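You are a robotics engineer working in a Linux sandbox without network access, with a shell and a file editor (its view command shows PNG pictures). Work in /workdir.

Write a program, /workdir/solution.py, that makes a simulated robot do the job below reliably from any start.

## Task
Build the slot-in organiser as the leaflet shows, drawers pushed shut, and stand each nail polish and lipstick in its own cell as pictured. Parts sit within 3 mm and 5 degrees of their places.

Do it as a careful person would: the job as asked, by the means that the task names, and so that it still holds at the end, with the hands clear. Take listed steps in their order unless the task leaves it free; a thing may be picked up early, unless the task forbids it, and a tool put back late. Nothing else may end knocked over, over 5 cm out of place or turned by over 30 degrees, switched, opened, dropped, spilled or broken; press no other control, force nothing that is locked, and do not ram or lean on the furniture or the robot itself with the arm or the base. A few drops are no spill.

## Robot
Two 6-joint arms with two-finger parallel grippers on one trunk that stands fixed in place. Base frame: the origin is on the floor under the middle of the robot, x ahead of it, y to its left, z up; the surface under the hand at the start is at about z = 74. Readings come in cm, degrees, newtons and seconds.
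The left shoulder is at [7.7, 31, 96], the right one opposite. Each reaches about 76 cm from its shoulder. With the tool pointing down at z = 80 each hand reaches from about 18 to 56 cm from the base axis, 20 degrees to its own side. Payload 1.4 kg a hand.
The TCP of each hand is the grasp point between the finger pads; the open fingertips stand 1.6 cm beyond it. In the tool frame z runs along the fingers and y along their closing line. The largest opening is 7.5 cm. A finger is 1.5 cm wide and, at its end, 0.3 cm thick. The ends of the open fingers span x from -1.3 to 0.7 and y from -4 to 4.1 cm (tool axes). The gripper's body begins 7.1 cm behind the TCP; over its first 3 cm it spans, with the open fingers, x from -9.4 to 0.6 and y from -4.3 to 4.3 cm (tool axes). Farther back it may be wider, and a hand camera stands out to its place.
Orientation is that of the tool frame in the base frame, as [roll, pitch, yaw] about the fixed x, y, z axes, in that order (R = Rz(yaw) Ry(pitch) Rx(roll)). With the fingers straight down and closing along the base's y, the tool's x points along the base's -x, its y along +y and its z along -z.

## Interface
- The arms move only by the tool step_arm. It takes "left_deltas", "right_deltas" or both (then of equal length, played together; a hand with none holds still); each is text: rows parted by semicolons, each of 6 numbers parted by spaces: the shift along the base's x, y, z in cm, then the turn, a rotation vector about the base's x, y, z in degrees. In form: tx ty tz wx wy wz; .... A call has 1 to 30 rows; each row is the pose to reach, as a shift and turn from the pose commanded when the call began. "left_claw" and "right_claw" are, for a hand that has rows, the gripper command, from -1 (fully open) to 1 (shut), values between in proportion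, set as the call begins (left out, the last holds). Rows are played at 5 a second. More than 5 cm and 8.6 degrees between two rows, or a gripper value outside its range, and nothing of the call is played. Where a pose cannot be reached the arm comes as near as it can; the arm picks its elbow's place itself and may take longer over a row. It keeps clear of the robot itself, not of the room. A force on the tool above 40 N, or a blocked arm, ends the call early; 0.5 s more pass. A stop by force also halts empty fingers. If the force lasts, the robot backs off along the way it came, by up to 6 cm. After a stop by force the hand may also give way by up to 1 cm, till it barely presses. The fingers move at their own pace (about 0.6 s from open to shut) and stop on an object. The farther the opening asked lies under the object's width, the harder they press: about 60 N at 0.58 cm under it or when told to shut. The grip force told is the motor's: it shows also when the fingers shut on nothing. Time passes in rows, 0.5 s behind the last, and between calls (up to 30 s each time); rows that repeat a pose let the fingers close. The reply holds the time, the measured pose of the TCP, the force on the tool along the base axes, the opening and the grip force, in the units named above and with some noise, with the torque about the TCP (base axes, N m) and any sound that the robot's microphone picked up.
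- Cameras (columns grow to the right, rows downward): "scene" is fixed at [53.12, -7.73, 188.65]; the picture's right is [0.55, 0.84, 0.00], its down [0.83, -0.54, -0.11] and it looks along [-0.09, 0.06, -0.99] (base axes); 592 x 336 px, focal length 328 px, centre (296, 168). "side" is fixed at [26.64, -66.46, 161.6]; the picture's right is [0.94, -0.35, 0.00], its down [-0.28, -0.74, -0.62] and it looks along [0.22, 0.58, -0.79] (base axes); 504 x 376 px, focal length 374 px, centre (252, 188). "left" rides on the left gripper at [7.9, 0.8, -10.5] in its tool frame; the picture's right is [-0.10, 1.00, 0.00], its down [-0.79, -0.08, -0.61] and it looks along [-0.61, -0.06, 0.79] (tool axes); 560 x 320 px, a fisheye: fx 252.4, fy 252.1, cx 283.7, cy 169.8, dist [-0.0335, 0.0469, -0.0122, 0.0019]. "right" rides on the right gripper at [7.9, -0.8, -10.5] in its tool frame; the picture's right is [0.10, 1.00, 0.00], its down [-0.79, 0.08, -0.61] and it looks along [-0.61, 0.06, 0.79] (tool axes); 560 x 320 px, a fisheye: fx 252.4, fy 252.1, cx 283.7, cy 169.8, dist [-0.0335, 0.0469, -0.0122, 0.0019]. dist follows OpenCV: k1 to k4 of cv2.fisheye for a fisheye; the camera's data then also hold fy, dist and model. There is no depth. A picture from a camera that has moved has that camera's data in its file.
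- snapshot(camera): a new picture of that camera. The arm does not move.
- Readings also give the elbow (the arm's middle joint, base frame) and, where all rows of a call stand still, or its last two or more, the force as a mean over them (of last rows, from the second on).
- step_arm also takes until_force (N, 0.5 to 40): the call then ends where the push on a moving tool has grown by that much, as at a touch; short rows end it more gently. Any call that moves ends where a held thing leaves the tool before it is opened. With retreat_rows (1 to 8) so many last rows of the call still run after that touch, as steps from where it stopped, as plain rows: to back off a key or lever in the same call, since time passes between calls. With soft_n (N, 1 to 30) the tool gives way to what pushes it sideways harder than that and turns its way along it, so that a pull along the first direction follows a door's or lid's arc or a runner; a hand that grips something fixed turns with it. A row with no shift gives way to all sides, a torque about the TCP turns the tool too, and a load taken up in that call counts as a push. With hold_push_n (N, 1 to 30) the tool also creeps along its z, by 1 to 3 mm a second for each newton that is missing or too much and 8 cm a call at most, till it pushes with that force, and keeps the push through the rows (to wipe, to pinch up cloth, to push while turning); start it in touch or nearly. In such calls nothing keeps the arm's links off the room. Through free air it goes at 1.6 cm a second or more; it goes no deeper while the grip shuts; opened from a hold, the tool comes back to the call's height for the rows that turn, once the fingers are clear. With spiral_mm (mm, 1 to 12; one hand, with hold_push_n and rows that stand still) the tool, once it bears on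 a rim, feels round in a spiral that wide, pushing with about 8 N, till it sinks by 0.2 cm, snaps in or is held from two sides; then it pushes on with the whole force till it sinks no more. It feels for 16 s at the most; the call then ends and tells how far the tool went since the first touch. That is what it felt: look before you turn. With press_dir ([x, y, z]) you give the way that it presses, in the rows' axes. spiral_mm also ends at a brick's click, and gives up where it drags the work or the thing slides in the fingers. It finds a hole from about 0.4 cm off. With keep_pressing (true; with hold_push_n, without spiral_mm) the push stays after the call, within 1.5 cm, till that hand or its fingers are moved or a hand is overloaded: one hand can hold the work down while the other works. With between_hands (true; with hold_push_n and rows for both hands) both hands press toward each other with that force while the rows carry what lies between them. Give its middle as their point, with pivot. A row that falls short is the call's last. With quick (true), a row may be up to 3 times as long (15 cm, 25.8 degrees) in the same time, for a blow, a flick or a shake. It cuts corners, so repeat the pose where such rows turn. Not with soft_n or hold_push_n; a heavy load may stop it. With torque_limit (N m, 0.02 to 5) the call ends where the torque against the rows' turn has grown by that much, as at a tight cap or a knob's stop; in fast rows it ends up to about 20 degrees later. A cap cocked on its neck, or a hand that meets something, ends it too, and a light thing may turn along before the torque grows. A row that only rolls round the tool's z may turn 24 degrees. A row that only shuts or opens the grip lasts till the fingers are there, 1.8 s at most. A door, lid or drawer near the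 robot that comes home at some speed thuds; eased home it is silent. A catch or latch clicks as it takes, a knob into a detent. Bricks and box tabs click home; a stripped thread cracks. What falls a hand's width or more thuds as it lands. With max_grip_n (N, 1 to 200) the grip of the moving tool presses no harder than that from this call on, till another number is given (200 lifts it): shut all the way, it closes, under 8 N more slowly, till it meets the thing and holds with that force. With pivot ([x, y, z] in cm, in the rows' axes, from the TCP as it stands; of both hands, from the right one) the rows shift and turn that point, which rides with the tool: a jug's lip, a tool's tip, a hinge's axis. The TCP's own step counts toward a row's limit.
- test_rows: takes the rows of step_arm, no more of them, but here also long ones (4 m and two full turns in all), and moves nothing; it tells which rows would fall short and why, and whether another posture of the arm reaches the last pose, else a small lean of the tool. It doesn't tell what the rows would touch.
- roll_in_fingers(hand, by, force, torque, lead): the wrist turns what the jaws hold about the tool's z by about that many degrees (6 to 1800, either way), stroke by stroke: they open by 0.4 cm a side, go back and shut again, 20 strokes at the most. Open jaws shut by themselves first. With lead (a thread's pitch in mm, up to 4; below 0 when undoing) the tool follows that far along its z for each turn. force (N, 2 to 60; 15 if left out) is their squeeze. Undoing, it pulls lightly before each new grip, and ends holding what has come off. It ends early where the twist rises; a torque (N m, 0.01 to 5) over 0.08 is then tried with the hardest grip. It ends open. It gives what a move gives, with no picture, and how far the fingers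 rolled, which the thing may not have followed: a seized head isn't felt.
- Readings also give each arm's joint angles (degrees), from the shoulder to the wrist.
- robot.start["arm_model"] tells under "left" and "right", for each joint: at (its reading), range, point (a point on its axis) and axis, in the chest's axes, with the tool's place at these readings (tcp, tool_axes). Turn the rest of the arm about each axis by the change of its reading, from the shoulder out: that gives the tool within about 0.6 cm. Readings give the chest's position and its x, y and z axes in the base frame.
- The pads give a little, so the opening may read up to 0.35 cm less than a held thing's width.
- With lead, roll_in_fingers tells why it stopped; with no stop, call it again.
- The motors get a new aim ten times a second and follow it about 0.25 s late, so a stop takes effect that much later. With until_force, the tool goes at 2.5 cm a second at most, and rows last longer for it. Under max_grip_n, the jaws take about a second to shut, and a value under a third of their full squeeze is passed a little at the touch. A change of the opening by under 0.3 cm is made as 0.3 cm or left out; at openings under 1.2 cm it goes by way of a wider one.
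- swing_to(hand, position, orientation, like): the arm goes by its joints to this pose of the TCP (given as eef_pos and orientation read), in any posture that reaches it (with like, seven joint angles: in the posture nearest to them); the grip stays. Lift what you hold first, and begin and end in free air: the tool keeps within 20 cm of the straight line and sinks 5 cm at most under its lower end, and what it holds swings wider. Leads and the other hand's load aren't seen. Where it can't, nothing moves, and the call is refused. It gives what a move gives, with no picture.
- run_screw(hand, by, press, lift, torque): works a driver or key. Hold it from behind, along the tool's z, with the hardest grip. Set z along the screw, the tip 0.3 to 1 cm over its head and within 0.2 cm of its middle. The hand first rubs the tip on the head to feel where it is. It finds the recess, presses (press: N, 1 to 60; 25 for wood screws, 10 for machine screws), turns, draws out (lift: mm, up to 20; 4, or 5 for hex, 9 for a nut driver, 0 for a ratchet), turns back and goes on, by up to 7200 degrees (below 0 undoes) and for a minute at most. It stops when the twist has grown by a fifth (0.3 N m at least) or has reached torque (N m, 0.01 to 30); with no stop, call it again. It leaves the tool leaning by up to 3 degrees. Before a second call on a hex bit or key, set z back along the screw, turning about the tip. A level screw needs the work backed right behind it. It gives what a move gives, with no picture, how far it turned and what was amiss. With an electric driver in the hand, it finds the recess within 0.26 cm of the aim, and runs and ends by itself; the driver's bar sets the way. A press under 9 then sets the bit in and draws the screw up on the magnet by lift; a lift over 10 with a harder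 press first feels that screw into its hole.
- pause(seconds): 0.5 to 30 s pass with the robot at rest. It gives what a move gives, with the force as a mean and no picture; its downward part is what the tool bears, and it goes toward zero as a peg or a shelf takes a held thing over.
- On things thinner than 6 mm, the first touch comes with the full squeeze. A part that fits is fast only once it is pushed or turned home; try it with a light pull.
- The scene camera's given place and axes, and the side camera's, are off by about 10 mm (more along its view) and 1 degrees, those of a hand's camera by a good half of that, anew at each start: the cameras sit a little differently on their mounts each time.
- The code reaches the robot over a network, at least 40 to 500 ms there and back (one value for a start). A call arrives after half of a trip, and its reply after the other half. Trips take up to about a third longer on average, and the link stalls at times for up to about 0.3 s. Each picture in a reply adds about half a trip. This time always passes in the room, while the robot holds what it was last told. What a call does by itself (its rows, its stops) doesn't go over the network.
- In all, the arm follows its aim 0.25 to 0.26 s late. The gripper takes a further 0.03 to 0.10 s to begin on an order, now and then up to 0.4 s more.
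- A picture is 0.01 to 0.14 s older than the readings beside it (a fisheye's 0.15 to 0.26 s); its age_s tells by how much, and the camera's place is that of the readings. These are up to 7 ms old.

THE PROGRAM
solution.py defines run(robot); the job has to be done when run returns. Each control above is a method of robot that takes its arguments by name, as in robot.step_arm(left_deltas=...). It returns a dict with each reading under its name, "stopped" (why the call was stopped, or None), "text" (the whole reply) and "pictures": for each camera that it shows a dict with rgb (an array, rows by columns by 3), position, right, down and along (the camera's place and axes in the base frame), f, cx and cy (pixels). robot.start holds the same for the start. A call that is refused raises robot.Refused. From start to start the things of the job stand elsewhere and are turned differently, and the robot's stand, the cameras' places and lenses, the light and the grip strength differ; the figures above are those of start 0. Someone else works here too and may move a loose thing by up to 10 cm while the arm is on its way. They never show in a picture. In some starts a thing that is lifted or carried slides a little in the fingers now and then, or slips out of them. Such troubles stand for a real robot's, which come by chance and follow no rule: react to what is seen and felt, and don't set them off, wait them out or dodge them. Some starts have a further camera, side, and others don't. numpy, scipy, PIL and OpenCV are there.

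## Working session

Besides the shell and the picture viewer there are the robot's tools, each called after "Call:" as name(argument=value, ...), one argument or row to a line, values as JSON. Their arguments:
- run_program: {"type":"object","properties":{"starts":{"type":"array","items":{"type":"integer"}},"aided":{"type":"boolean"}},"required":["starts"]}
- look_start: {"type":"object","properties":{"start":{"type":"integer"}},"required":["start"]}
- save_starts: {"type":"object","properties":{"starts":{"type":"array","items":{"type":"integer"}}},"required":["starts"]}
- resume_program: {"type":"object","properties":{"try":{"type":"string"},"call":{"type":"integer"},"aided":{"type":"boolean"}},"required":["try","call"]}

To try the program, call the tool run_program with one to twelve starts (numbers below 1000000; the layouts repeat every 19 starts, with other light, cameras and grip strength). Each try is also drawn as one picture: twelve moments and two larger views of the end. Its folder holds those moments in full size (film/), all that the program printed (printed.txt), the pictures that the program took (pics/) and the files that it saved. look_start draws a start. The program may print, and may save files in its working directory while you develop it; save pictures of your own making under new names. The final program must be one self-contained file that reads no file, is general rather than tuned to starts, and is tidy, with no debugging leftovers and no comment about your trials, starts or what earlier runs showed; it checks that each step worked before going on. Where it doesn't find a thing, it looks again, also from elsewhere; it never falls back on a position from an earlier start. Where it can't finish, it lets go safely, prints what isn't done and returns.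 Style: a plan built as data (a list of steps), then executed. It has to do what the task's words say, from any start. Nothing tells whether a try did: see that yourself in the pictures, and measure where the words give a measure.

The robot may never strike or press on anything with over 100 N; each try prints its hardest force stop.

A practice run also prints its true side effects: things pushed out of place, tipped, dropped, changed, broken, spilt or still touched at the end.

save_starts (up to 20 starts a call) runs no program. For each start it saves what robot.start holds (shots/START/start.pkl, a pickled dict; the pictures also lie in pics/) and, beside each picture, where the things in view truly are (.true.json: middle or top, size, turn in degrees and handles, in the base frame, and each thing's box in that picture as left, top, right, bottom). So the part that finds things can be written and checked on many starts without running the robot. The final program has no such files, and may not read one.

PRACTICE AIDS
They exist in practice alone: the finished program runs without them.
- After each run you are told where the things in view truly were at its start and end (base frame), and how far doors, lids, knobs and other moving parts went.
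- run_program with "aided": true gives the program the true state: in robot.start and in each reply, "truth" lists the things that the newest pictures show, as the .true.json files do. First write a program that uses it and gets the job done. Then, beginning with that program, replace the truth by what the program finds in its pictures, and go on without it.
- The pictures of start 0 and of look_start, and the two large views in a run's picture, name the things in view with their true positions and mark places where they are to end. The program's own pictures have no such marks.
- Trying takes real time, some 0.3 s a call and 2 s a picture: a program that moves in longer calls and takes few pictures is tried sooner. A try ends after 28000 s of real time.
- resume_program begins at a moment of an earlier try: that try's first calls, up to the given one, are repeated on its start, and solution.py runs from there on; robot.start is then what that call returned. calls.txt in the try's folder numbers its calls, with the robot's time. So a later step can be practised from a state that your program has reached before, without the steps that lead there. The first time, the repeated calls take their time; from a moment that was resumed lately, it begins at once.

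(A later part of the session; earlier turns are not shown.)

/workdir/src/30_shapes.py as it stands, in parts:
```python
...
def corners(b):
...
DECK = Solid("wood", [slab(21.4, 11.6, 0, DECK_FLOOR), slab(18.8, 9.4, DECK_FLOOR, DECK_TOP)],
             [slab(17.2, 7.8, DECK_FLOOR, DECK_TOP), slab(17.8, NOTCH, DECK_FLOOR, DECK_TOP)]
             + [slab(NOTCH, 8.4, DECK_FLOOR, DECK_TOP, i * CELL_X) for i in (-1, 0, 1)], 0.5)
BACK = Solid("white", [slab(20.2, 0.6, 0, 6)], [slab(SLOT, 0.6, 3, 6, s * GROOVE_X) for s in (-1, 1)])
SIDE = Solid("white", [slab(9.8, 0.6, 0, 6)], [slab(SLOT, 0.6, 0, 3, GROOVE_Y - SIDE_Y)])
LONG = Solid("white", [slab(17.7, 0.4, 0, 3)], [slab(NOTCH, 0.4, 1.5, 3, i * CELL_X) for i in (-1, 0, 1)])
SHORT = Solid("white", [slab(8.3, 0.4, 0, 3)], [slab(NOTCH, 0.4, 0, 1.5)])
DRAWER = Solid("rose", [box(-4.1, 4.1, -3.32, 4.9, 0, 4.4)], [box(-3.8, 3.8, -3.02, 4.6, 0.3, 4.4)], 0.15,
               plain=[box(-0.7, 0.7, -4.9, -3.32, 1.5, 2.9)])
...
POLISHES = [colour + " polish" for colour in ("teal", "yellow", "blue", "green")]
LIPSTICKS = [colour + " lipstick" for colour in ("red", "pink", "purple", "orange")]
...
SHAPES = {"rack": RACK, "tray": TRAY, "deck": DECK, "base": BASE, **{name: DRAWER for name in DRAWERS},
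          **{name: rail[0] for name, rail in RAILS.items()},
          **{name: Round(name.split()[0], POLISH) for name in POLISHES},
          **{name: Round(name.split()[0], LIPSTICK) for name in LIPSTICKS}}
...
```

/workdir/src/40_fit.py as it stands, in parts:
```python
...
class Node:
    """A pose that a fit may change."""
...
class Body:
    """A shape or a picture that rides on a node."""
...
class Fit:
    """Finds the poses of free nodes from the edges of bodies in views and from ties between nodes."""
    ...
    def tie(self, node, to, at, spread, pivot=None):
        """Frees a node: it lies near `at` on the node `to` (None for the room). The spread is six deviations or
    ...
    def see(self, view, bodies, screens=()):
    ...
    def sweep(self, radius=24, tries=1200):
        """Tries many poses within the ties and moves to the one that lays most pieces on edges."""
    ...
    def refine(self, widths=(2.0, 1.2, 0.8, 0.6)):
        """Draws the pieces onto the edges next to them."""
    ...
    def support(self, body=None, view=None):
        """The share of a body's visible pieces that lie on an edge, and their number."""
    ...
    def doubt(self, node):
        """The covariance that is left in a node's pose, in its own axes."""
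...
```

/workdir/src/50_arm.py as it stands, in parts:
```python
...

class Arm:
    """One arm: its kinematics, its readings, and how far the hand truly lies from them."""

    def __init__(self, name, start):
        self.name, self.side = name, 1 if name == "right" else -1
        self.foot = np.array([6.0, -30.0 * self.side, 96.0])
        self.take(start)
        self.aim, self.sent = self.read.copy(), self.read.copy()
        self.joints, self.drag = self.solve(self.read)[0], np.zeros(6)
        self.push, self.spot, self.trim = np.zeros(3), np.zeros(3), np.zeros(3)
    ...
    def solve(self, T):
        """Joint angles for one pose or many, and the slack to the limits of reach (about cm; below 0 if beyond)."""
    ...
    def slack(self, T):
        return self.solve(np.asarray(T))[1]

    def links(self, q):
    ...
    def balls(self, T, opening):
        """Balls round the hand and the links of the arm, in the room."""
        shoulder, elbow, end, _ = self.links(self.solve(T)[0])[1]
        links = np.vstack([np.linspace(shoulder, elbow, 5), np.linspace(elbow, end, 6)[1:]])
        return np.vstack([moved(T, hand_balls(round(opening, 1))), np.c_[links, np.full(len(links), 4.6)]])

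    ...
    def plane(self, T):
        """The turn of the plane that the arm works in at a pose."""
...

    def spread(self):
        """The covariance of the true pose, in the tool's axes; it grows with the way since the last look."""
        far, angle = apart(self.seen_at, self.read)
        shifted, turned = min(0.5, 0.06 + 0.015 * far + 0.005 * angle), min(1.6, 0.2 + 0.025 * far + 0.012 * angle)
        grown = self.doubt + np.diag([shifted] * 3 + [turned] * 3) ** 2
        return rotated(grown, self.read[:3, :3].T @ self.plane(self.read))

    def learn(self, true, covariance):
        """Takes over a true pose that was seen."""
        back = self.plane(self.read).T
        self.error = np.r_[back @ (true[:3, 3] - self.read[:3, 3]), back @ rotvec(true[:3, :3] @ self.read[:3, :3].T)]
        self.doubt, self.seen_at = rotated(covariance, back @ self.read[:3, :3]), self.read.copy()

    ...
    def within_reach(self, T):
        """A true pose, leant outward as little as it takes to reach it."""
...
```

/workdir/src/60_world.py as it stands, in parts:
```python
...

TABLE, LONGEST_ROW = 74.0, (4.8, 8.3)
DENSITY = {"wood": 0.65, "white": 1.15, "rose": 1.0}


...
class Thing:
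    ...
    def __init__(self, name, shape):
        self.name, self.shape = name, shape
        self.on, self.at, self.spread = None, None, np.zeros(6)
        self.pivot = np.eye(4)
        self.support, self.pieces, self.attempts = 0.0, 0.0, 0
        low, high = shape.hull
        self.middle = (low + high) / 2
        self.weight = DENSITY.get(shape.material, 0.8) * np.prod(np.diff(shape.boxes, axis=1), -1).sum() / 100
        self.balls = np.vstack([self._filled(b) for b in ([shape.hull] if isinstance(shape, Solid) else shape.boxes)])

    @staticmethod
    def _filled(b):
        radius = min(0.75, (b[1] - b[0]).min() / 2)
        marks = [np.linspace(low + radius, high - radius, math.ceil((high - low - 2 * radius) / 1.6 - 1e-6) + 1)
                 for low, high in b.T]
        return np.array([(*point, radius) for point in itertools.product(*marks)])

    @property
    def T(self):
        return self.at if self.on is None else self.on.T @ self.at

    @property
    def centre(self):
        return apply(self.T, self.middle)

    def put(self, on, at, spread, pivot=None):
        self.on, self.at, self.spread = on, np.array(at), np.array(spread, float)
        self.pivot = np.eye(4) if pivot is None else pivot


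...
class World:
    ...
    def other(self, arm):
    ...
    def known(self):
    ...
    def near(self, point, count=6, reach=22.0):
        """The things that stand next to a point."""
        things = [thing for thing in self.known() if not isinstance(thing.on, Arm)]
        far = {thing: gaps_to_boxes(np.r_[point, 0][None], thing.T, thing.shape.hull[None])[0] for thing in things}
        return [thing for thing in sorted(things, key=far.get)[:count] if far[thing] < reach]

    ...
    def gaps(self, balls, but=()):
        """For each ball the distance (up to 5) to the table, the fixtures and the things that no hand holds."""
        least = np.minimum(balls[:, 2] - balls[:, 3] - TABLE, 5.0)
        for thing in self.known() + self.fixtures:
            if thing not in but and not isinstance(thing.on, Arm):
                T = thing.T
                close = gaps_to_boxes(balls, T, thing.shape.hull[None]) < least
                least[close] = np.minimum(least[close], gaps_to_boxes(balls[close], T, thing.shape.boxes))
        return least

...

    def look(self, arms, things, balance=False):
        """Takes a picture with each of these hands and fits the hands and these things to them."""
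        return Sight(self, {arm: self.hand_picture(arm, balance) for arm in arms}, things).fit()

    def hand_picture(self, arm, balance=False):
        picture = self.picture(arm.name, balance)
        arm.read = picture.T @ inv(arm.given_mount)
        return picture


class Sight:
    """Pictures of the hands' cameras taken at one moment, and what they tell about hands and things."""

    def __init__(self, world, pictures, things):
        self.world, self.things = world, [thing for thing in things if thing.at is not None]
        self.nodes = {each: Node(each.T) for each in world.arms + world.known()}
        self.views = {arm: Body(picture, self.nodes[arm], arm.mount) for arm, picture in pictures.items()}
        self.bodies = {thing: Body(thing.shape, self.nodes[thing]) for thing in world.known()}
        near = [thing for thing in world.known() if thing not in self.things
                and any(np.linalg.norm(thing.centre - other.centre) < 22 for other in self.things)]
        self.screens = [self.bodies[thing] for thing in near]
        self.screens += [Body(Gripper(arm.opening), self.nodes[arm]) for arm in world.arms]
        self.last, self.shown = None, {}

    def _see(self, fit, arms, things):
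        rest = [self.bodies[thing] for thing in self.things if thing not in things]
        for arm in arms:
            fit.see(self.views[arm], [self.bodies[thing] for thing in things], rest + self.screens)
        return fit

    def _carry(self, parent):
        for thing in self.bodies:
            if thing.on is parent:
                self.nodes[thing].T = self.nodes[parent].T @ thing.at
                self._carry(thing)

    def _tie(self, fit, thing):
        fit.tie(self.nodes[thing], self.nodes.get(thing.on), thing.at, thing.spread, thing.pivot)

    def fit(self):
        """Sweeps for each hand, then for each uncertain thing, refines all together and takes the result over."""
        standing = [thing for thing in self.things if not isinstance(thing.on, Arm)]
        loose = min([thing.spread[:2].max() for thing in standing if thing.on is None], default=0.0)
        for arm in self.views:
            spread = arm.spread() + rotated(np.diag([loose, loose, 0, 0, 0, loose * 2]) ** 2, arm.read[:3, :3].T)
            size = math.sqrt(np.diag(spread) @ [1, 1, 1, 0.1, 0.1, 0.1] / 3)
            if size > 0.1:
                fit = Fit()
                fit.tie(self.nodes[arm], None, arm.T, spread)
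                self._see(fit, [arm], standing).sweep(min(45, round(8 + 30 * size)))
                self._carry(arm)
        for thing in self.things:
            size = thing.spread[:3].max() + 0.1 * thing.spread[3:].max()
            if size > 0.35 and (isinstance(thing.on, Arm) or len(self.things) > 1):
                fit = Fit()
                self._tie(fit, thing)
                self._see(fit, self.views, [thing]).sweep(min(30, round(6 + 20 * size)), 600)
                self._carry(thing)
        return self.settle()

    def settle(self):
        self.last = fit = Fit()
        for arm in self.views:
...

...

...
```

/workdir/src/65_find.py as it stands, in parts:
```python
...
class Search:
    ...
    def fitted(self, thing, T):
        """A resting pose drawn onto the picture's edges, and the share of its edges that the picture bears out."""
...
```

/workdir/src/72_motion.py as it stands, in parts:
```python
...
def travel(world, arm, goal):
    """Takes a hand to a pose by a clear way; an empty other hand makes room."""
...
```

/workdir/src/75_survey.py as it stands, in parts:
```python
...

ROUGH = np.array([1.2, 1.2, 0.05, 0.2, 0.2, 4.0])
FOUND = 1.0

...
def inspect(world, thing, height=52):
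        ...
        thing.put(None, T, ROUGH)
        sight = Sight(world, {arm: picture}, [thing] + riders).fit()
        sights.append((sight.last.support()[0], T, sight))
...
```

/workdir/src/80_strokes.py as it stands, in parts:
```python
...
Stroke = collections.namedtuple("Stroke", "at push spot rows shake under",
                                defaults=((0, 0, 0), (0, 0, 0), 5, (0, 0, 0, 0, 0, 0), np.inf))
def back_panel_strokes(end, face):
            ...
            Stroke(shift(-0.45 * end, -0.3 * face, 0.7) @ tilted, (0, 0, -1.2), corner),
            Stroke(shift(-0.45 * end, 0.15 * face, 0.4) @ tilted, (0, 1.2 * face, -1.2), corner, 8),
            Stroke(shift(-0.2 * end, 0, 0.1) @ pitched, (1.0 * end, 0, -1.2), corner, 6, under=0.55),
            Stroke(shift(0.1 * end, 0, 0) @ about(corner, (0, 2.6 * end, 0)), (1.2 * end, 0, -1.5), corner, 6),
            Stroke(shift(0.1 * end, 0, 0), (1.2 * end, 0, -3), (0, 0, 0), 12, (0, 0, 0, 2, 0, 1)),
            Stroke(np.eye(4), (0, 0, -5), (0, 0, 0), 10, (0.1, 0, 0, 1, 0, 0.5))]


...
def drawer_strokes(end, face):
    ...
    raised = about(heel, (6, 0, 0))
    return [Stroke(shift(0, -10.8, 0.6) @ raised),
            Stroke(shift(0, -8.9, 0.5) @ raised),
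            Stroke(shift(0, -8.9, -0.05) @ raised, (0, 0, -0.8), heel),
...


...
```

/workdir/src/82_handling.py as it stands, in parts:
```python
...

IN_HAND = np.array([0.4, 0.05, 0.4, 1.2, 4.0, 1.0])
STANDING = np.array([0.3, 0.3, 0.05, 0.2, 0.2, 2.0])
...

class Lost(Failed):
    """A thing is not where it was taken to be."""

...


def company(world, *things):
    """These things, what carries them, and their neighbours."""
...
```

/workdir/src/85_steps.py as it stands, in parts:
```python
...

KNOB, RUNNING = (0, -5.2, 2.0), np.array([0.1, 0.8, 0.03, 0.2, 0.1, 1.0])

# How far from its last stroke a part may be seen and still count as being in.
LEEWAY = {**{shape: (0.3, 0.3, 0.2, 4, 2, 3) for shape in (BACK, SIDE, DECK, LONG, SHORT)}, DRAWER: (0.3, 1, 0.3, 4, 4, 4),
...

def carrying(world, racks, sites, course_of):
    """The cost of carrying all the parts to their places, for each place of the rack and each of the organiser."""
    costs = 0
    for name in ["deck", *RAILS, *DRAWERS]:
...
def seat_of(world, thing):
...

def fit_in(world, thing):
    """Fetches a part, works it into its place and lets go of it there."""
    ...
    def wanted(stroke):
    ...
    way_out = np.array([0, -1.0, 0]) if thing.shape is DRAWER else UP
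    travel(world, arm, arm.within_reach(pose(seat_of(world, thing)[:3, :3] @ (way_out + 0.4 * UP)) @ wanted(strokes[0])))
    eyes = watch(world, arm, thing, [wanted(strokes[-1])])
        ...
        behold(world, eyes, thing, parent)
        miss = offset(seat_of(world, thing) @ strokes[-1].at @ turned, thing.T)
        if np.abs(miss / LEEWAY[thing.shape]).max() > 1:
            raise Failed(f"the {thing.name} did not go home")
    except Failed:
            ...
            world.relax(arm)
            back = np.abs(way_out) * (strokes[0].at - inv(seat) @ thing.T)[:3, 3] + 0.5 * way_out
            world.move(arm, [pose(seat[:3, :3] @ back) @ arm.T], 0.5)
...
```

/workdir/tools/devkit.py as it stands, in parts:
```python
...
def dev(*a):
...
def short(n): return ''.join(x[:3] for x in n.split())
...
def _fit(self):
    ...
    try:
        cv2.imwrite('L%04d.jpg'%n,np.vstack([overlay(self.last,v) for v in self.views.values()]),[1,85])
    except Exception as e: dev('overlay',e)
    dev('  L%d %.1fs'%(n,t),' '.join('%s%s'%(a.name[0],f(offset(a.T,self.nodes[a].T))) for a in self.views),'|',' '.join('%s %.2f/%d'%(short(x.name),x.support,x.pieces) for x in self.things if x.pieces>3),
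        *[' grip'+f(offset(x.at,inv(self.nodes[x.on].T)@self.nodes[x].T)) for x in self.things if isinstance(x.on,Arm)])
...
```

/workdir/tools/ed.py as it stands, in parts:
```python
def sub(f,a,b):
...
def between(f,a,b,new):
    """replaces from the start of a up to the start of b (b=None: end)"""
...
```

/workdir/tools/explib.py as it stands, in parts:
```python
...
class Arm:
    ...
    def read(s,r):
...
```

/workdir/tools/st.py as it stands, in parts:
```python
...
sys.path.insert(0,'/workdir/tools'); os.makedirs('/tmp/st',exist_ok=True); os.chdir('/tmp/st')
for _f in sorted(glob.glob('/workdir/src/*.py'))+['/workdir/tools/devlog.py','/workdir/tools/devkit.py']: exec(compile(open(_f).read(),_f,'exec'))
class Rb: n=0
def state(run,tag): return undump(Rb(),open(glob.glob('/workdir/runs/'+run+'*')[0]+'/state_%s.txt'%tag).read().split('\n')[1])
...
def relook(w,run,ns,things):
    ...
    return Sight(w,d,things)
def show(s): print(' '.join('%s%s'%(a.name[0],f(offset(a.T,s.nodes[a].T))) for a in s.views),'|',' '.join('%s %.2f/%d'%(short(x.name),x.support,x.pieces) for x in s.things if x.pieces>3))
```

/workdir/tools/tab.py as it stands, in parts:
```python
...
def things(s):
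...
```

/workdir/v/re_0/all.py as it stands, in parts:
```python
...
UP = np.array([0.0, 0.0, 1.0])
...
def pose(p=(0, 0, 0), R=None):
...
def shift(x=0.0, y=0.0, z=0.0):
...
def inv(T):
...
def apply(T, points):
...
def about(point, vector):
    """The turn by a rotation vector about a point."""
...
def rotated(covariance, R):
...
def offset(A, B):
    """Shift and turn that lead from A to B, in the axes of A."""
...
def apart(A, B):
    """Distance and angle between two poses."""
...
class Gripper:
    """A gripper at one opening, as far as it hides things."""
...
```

```bash
cd /workdir && python3 - <<'E'
import sys; sys.path.insert(0,'tools')
from ed import *
sub('src/50_arm.py','''class Arm:
''','''BULK = np.array([(x, y, -8.6, 1.7) for x in (-7.9, -0.9) for y in (-3.2, 3.2)] + [(8.5, 0, -11.5, 2.9), (-4.4, 0, -12, 4.6)])


def trunk_gaps(points, radii):
    """The distance from balls to the plate that the arms stand on."""
    ahead, above = points[..., 0] - 16.0, points[..., 2] - 88.5
    return np.hypot(np.maximum(ahead, 0), np.maximum(above, 0)) + np.minimum(np.maximum(ahead, above), 0) - radii


class Arm:
''')
sub('src/50_arm.py','''        return self.solve(np.asarray(T))[1]
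''','''        """How far one pose or many are from the limits of reach and from the trunk."""
        bulk = BULK[:, :3] @ np.swapaxes(T[..., :3, :3], -1, -2) + T[..., None, :3, 3]
        return np.minimum(self.solve(T)[1], trunk_gaps(bulk, BULK[:, 3]).min(-1) + 0.5)
''')
sub('src/50_arm.py','links = np.vstack([np.linspace(shoulder, elbow, 5), np.linspace(elbow, end, 6)[1:]])','links = np.vstack([np.linspace(shoulder, elbow, 5)[2:], np.linspace(elbow, end, 6)[1:]])')
sub('src/60_world.py','''to the table, the fixtures and the things that no hand holds."""
        least = np.minimum(balls[:, 2] - balls[:, 3] - TABLE, 5.0)
''','''to the table, the trunk, the fixtures and what no hand holds."""
        least = np.minimum(np.minimum(balls[:, 2] - balls[:, 3] - TABLE, trunk_gaps(balls, balls[:, 3]) + 0.5), 5.0)
''')
sub('src/80_strokes.py','Stroke(shift(0, -10.8, 0.6) @ raised),\n            Stroke(shift(0, -8.9, 0.5) @ raised),','Stroke(shift(0, -11, 0.6)),\n            Stroke(shift(0, -8.85, 0.5) @ raised, rows=9),')
sub('src/80_strokes.py','''Stroke(shift(-0.45 * end, 0.15 * face, 0.4) @ tilted, (0, 1.2 * face, -1.2), corner, 8),
            Stroke(shift(-0.2 * end, 0, 0.1) @ pitched, (1.0 * end, 0, -1.2), corner, 6, under=0.55),
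            Stroke(shift(0.1 * end, 0, 0) @ about(corner, (0, 2.6 * end, 0)), (1.2 * end, 0, -1.5), corner, 6),
            Stroke(shift(0.1 * end, 0, 0), (1.2 * end, 0, -3),''','''Stroke(shift(-0.45 * end, 0.15 * face, 0.4) @ tilted, (0, 0.8 * face, -1.2), corner, 8),
            Stroke(shift(-0.2 * end, 0, 0.1) @ pitched, (0.8 * end, 0, -1.2), corner, 6, under=0.55),
            Stroke(shift(0.1 * end, 0, 0) @ about(corner, (0, 2.6 * end, 0)), (1.0 * end, 0, -1.5), corner, 6),
            Stroke(shift(0.1 * end, 0, 0), (1.0 * end, 0, -3),''')
sub('src/85_steps.py','''    travel(world, arm, arm.within_reach(pose(seat_of(world, thing)[:3, :3] @ (way_out + 0.4 * UP)) @ wanted(strokes[0])))''','''    travel(world, arm, arm.within_reach(shift(z=0.4 + way_out[2]) @ wanted(strokes[0])))''')
sub('src/85_steps.py','(strokes[0].at - inv(seat) @ thing.T)[:3, 3] + 0.5 * way_out','(strokes[0].at - inv(seat) @ thing.T)[:3, 3]')
# looks
between('src/60_world.py','    def look(self','    def hand_picture','''    def look(self, arms, things):
        """Takes a picture with each of these hands and fits the hands and these things to them."""
        return sighting(self, {arm: self.hand_picture(arm) for arm in arms}, things)

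''')
between('src/60_world.py','class Sight:',None,'''class Sight:
    """Pictures of the hands' cameras taken at one moment, and what they tell about hands and things. With `wider`
    over 1, the hands and what they hold are sought farther from where they are taken to be."""

    def __init__(self, world, pictures, things, wider=1.0):
        self.world, self.wider = world, wider
        self.things = [thing for thing in things if thing.at is not None]
        self.nodes = {each: Node(each.T) for each in world.arms + world.known()}
        self.views = {arm: Body(picture, self.nodes[arm], arm.mount) for arm, picture in pictures.items()}
        self.bodies = {thing: Body(thing.shape, self.nodes[thing]) for thing in world.known()}
        near = [thing for thing in world.known() if thing not in self.things
                and any(np.linalg.norm(thing.centre - other.centre) < 22 for other in self.things)]
        self.screens = [self.bodies[thing] for thing in near]
        self.screens += [Body(Gripper(arm.opening), self.nodes[arm]) for arm in world.arms]
        self.last, self.shown = None, {}

    def _see(self, fit, arms, things, bodies=None):
        rest = [self.bodies[thing] for thing in self.things if thing not in things]
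        for arm in arms:
            fit.see(self.views[arm], bodies or [self.bodies[thing] for thing in things], rest + self.screens)
        return fit

    def _sweep(self, fit, mover, radius, tries):
        """Sweeps for a hand or a thing, and takes along what rides on it."""
        before = self.nodes[mover].T
        for reach in (radius, 20)[:1 + (radius > 45)]:
            fit.sweep(round(reach), tries)
        for thing in self.bodies:
            if thing.rides_on(mover):
                self.nodes[thing].T = self.nodes[mover].T @ inv(before) @ self.nodes[thing].T

    def _spread(self, thing):
        return np.maximum(thing.spread, IN_HAND * self.wider / 1.5) if thing.held and self.wider > 1 else thing.spread

    def _tie(self, fit, thing):
        fit.tie(self.nodes[thing], self.nodes.get(thing.on), thing.at, self._spread(thing), thing.pivot)

    def _sweep_hand(self, arm):
        standing = [thing for thing in self.things if not thing.held]
        loose = min([thing.spread[:2].max() for thing in standing if thing.on is None], default=0.0)
        spread = arm.spread(self.wider) + rotated(np.diag([loose, loose, 0, 0, 0, loose * 2]) ** 2, arm.read[:3, :3].T)
        size, fit = math.sqrt(np.diag(spread) @ [1, 1, 1, 0.1, 0.1, 0.1] / 3), Fit()
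        fit.tie(self.nodes[arm], None, arm.T, spread)
        self._see(fit, [arm], standing)
        if arm.holds in self.things:
            held = Body(arm.holds.shape, self.nodes[arm], inv(self.nodes[arm].T) @ self.nodes[arm.holds].T)
            self._see(fit, [other for other in self.views if other is not arm], [arm.holds], [held])
        if size > 0.1:
            self._sweep(fit, arm, min(70, 8 + 30 * size), 1200 if self.wider == 1 else 3600)

    def _sweep_thing(self, thing, arms):
        spread, fit = self._spread(thing), Fit()
        size = spread[:3].max() + 0.1 * spread[3:].max()
        if size > 0.35:
            self._tie(fit, thing)
            self._sweep(self._see(fit, arms, [thing]), thing, min(40, 6 + 20 * size), 600)

    def fit(self):
        """Sweeps for each hand, then for each uncertain thing, and refines all together."""
        for arm in sorted(self.views, key=lambda each: each.holds is not None):
            if arm.holds in self.things and len(self.views) > 1:
                self._sweep_thing(arm.holds, [arm])
            self._sweep_hand(arm)
        for thing in self.things:
            if thing.held or len(self.things) > 1:
                self._sweep_thing(thing, self.views)
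        return self.settle()

    def settle(self):
        self.last = fit = Fit()
        for arm in self.views:
            fit.tie(self.nodes[arm], None, arm.T, arm.spread(self.wider))
        for thing in self.things:
            self._tie(fit, thing)
        self._see(fit, self.views, self.things).refine()
        for thing in self.things:
            thing.support, thing.pieces = fit.support(self.bodies[thing])
        for thing in self.things:
            group = [each for each in self.things if each is thing or each.rides_on(thing)]
            pieces = sum(each.pieces for each in group)
            self.shown[thing] = (sum(each.support * each.pieces for each in group) / max(pieces, 1e-6), pieces)
        return self

    def borne_out(self):
        """How well the worst of the pictures, and what the hands hold, agree with the fit."""
        shares = [self.last.support(view=view) for view in self.views.values()]
        shares += [self.shown[thing] for thing in self.things if thing.held]
        return min([share for share, pieces in shares if pieces > 15], default=0.0)

    def sure(self, thing, pieces=15):
        """Whether a thing, with what it carries, showed where it was fitted."""
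        return self.shown[thing][0] > 0.58 and self.shown[thing][1] > pieces

    def placed(self, arm):
        """Whether the pictures tell where a hand is: by what it sees, or by what it is seen to hold."""
        shares = [self.last.support(self.bodies[thing], self.views[arm]) for thing in self.things if not thing.held]
        shares += [self.last.support(self.bodies[arm.holds], view) for other, view in self.views.items()
                   if arm.holds in self.things and other is not arm and self.placed(other)]
        return self.last.support(view=self.views[arm])[0] > 0.45 and any(s > 0.62 and n > 15 for s, n in shares)

    def adopt(self):
        """Takes over the hands and the things that were well seen."""
        for arm in filter(self.placed, self.views):
            arm.learn(self.nodes[arm].T, self.last.doubt(self.nodes[arm]))
        for thing in filter(self.sure, self.things):
            node = self.nodes[thing]
            thing.at = node.T if thing.on is None else inv(self.nodes[thing.on].T) @ node.T
            if thing.on is None:
                left = np.sqrt(np.diag(self.last.doubt(node)))
                thing.spread = np.minimum(thing.spread, np.maximum(left, [0.1, 0.1, 0.03, 0.1, 0.1, 0.4]))
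            elif thing.held and len(self.views) > 1:
                thing.spread = np.minimum(thing.spread, IN_HAND / 2.5)
        return self


def sighting(world, pictures, things):
    """The best fit to some pictures; one that agrees with nothing is left out."""
    sight = Sight(world, pictures, things).fit()
    if sight.borne_out() < 0.68:
        wide = Sight(world, pictures, things, 2.5).fit()
        sight = wide if wide.last.support()[0] > sight.last.support()[0] + 0.04 else sight
    good = {arm: picture for arm, picture in pictures.items() if arm.holds or sight.placed(arm)}
    return sighting(world, good, things) if 0 < len(good) < len(pictures) else sight
''')
sub('src/60_world.py','''    def put(self, on''','''    @property
    def held(self):
        return isinstance(self.on, Arm)

    def rides_on(self, other):
        return self.on is other or isinstance(self.on, Thing) and self.on.rides_on(other)

    def put(self, on''')
sub('src/60_world.py','''        for thing in self.things:
            thing.support, thing.pieces = fit.support(self.bodies[thing])
        for thing in self.things:
            group = [each for each in self.things if each is thing or each.rides_on(thing)]
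            pieces = sum(each.pieces for each in group)
            self.shown[thing] = (sum(each.support * each.pieces for each in group) / max(pieces, 1e-6), pieces)
''','''        self.alone = {thing: fit.support(self.bodies[thing]) for thing in self.things}
        for thing in self.things:
            shares, pieces = np.array([self.alone[each] for each in self.things if each is thing or each.rides_on(thing)]).T
            self.shown[thing] = (shares @ pieces / max(pieces.sum(), 1e-6), pieces.sum())
''')
sub('src/60_world.py','self.last, self.shown = None, {}','self.last, self.alone, self.shown = None, {}, {}')
sub('src/60_world.py','        self.support, self.pieces, self.attempts = 0.0, 0.0, 0\n','        self.attempts = 0\n')
sub('src/60_world.py','''DENSITY = {''','''# How far a thing may lie from where it is taken to be: deviations along and about its axes.
ROUGH = np.array([1.2, 1.2, 0.05, 0.2, 0.2, 4.0])
STANDING = np.array([0.3, 0.3, 0.05, 0.2, 0.2, 2.0])
IN_HAND = np.array([0.4, 0.05, 0.4, 1.2, 4.0, 1.0])
RUNNING = np.array([0.1, 0.8, 0.03, 0.2, 0.1, 1.0])
SEATED = np.array([0.03, 0.03, 0.03, 0.3, 0.1, 0.1])
DENSITY = {''')
sub('src/60_world.py','TABLE, LONGEST_ROW = 74.0, (4.8, 8.3)\n','TABLE, LONGEST_ROW = 74.0, (4.8, 8.3)\n\n')
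between('src/82_handling.py','IN_HAND = ','\nclass Lost','')
sub('src/75_survey.py','ROUGH = np.array([1.2, 1.2, 0.05, 0.2, 0.2, 4.0])\n','')
sub('src/85_steps.py','KNOB, RUNNING = (0, -5.2, 2.0), np.array([0.1, 0.8, 0.03, 0.2, 0.1, 1.0])','KNOB = (0, -5.2, 2.0)')
between('src/50_arm.py','    def spread(self','    def learn','''    def spread(self, wider=1.0):
        """The covariance of the true pose, in the tool's axes; it grows with the way since the last look."""
        far, angle = np.array(apart(self.seen_at, self.read)) + 8 * (wider - 1)
        shifted, turned = min(0.5, 0.06 + 0.015 * far + 0.005 * angle), min(1.6, 0.2 + 0.025 * far + 0.012 * angle)
        grown = self.doubt + np.diag([shifted] * 3 + [turned] * 3) ** 2 * wider**2
        return rotated(grown, self.read[:3, :3].T @ self.plane(self.read))

''')
for f in ('src/60_world.py','src/85_steps.py','src/82_handling.py'):
    s=open(f).read().replace('not isinstance(thing.on, Arm)','not thing.held'); open(f,'w').write(s)
# the check of a seated part
between('src/85_steps.py','# How far from its last stroke','\n\ndef carrying','''# How far the lower corners of a part may be seen from their places: along x and y, and upward.
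LEEWAY = {**{shape: (0.35, 0.4, 0.3) for shape in (BACK, SIDE, DECK, LONG, SHORT)}, DRAWER: (0.6, 1, 0.6),
          **{SHAPES[name]: (0.9, 0.9, 0.7) for name in POLISHES + LIPSTICKS}}
''')
sub('src/85_steps.py','''        miss = offset(seat_of(world, thing) @ strokes[-1].at @ turned, thing.T)
        if np.abs(miss / LEEWAY[thing.shape]).max() > 1:
''','''        if misfit(thing, seat_of(world, thing) @ strokes[-1].at @ turned) > 1:
''')
sub('src/85_steps.py','def fit_in(world','''def misfit(thing, T):
    """How far a part is from a pose, in units of its leeway."""
    feet = corners(thing.shape.hull)[::2] * (isinstance(thing.shape, Solid))
    miss = apply(inv(T) @ thing.T, feet) - feet
    return (np.c_[np.abs(miss[:, :2]), miss[:, 2]] / LEEWAY[thing.shape]).max()


def fit_in(world''')
sub('src/75_survey.py','sight = Sight(world, {arm: picture}, [thing] + riders).fit()','sight = sighting(world, {arm: picture}, [thing] + riders)')
s=open('tools/devkit.py').read()
s=s.replace("'%s %.2f/%d'%(short(x.name),x.support,x.pieces) for x in self.things if x.pieces>3","'%s %.2f/%d'%(short(x.name),*self.alone[x]) for x in self.things if self.alone[x][1]>3")
s=s.replace("dev('  L%d %.1fs'%(n,t),","dev('  L%d%s %.1fs'%(n,'w'*(self.wider>1),t),").replace("'L%04d.jpg'%n","'L%04d%s.jpg'%(n,'w'*(self.wider>1))")
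s+='''
_misfit0=misfit
def misfit(thing,T):
    r=_misfit0(thing,T); dev('   misfit %.2f'%r,f(offset(T,thing.T))); return r
_learn0=Arm.learn
def _learn(self,true,cov):
    far=apart(self.seen_at,self.read); e=self.error; _learn0(self,true,cov)
    print(self.name[0],*np.r_[far,self.solve(self.read)[0],self.error,self.error-e].round(2),file=_errs,flush=True)
Arm.learn=_learn; _errs=open('errs.txt','w')
'''
open('tools/devkit.py','w').write(s)
sub('tools/st.py',"(short(x.name),x.support,x.pieces) for x in s.things if x.pieces>3","(short(x.name),*s.alone[x]) for x in s.things if s.alone[x][1]>3")
E
python3 - <<'E'
import sys; sys.path.insert(0,'/workdir/tools')
from st import *
import st
w=state('020_start1','f5_0'); t=w['left side']; s=relook(w,'020_start1',[66,67],company(w,t,w['base']))
s=sighting(w,{a:v.what for a,v in s.views.items()},s.things); show(s); print(s.wider,[s.placed(a) for a in s.views])
w=state('020_start1','f6_1'); t=w['right side']; s=relook(w,'020_start1',[105,106],company(w,t,w['base']))
s=sighting(w,{a:v.what for a,v in s.views.items()},s.things); show(s); print(s.wider,[s.placed(a) for a in s.views])
print(open('dev.txt').read()[:1500])
E
python3 tools/mock.py st/*/s.txt
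```

```text
0 calls 289 pics 163 t 942 cpu 28 1:site(39,-2|-105) pull 6.0 | 3:l:redlip l:rac <HAND -0.5@drag> <HAND -0.1@drag>
2 calls 298 pics 167 t 1004 cpu 32 1:site(44,2|-90) pull 12.0 | 3:l:redlip l:oralip l:rac <HAND -0.4@drag> <HAND -0.1@drag>
3 calls 281 pics 157 t 930 cpu 32 1:site(36,-6|-120) pull 0.0 | 2:r:bas l:pinlip
4 calls 298 pics 167 t 986 cpu 32 1:site(42,0|-90) pull 13.5 | 2:r:secdra l:bas | 3:l:oralip l:rac <HAND -1.9@drag>
5 calls 306 pics 167 t 1007 cpu 39 1:site(39,-2|-90) pull 6.0 | 2:r:bas r:bas | 3:l:purlip l:rac <HAND -0.4@drag> | 8:r:firdra r:firdra | 12:l:londiv alone
6 calls 324 pics 178 t 1093 cpu 36 1:site(42,0|-90) pull 12.0 | 2:r:secdra r:bas l:pinlip r:bas r:oralip | 3:l:redlip l:rac <HAND -0.4@drag> <HAND 0.0@drag>
7 calls 294 pics 163 t 970 cpu 28 1:site(46,-12|-120) pull 15.0 | 3:r:oralip l:rac <HAND -0.3@drag> <HAND 0.0@drag>
8 calls 282 pics 157 t 914 cpu 30 1:site(38,-8|-120) pull 0.0 | 2:r:bas r:oralip
9 calls 306 pics 171 t 1012 cpu 40 1:site(39,4|-90) pull 7.5 | 2:r:secdra r:bas | 3:l:pinlip l:purlip l:rac <HAND -1.4@drag>Traceback (most recent call last):
  File "<stdin>", line 5, in <module>
  File "/workdir/src/60_world.py", line 323, in sighting
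    sight = Sight(world, pictures, things).fit()
  File "/workdir/tools/devkit.py", line 25, in _fit
    tr=truth_list(self.world.robot.last); out=[]
                  ^^^^^^^^^^^^^^^^^^^^^
AttributeError: 'Rb' object has no attribute 'last'
```

```bash
cd /workdir && ls && wc -l src/* tools/* && cat tools/st.py && cat tools/go.py
```

```text
exp
pics
runs
shots
solution.py
src
st
start0
tools
v
   127 src/10_geom.py
    61 src/20_cam.py
   207 src/30_shapes.py
    57 src/35_gripper.py
   241 src/40_fit.py
   197 src/50_arm.py
   328 src/60_world.py
   202 src/65_find.py
    99 src/70_grasp.py
   124 src/72_motion.py
   125 src/75_survey.py
   123 src/80_strokes.py
   193 src/82_handling.py
   238 src/85_steps.py
    18 src/88_recover.py
    16 src/90_plan.py
    14 tools/an1.py
    17 tools/an2.py
     8 tools/build.py
    23 tools/core.py
    10 tools/crop.py
    84 tools/devkit.py
    21 tools/devlog.py
    22 tools/dims.py
     6 tools/ed.py
    54 tools/explib.py
    24 tools/f1.py
    55 tools/f2.py
     6 tools/fing.py
     9 tools/g.py
    22 tools/g2.py
    15 tools/g3.py
     8 tools/go.py
    26 tools/k0.py
    53 tools/lay.py
     4 tools/log.sh
    44 tools/mock.py
    15 tools/mont.py
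    25 tools/pnp.py
    21 tools/replay.py
    36 tools/rl.py
    18 tools/site0.py
    17 tools/st.py
    28 tools/stiff.py
    22 tools/t1.py
    17 tools/t2.py
    21 tools/t3.py
    28 tools/t4.py
    12 tools/t5.py
    20 tools/t6.py
    23 tools/tab.py
    26 tools/tf.py
    16 tools/tr.py
  3226 total
"""helpers to load a dumped state"""
import sys,os,glob
sys.path.insert(0,'/workdir/tools'); os.makedirs('/tmp/st',exist_ok=True); os.chdir('/tmp/st')
for _f in sorted(glob.glob('/workdir/src/*.py'))+['/workdir/tools/devlog.py','/workdir/tools/devkit.py']: exec(compile(open(_f).read(),_f,'exec'))
class Rb: n=0
def state(run,tag): return undump(Rb(),open(glob.glob('/workdir/runs/'+run+'*')[0]+'/state_%s.txt'%tag).read().split('\n')[1])
from rl import load,picfiles,getpic
def pics(run,*ns):
    D=glob.glob('/workdir/runs/'+run+'*')[0]; L=load(D); F=picfiles(D,L); out={}
    for n in ns: out[L[n][1]['camera']]=Picture(getpic(D,L,n,F))
    return out
def relook(w,run,ns,things):
    P=pics(run,*ns); d={}
    for cam,p in P.items():
        a=getattr(w,cam); p.balance(np.median(w.tints[cam],0)); a.read=p.T@inv(a.given_mount); d[a]=p
    return Sight(w,d,things)
def show(s): print(' '.join('%s%s'%(a.name[0],f(offset(a.T,s.nodes[a].T))) for a in s.views),'|',' '.join('%s %.2f/%d'%(short(x.name),*s.alone[x]) for x in s.things if s.alone[x][1]>3))
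"""go.py LAST TRIES [run_dir tag] : dev build that runs PLAN[tag:LAST]"""
import sys,subprocess,re
last,tries=int(sys.argv[1]),int(sys.argv[2]); call,state,first=0,'',0
if len(sys.argv)>3:
    call,state=open('/workdir/runs/%s/state_%s.txt'%(sys.argv[3],sys.argv[4])).read().split('\n'); t=sys.argv[4]
    first=1 if t=='survey' else int(re.findall(r'\d+',t)[0])
open('/workdir/exp/state.py','w').write('STATE=%r\nCALL,FIRST,LAST,TRIES=%s,%d,%d,%d\n'%(state,call,first,last,tries))
subprocess.run(['python3','/workdir/tools/build.py','/workdir/exp/state.py','/workdir/exp/go.py']+sys.argv[5:]); print('call',call)
```

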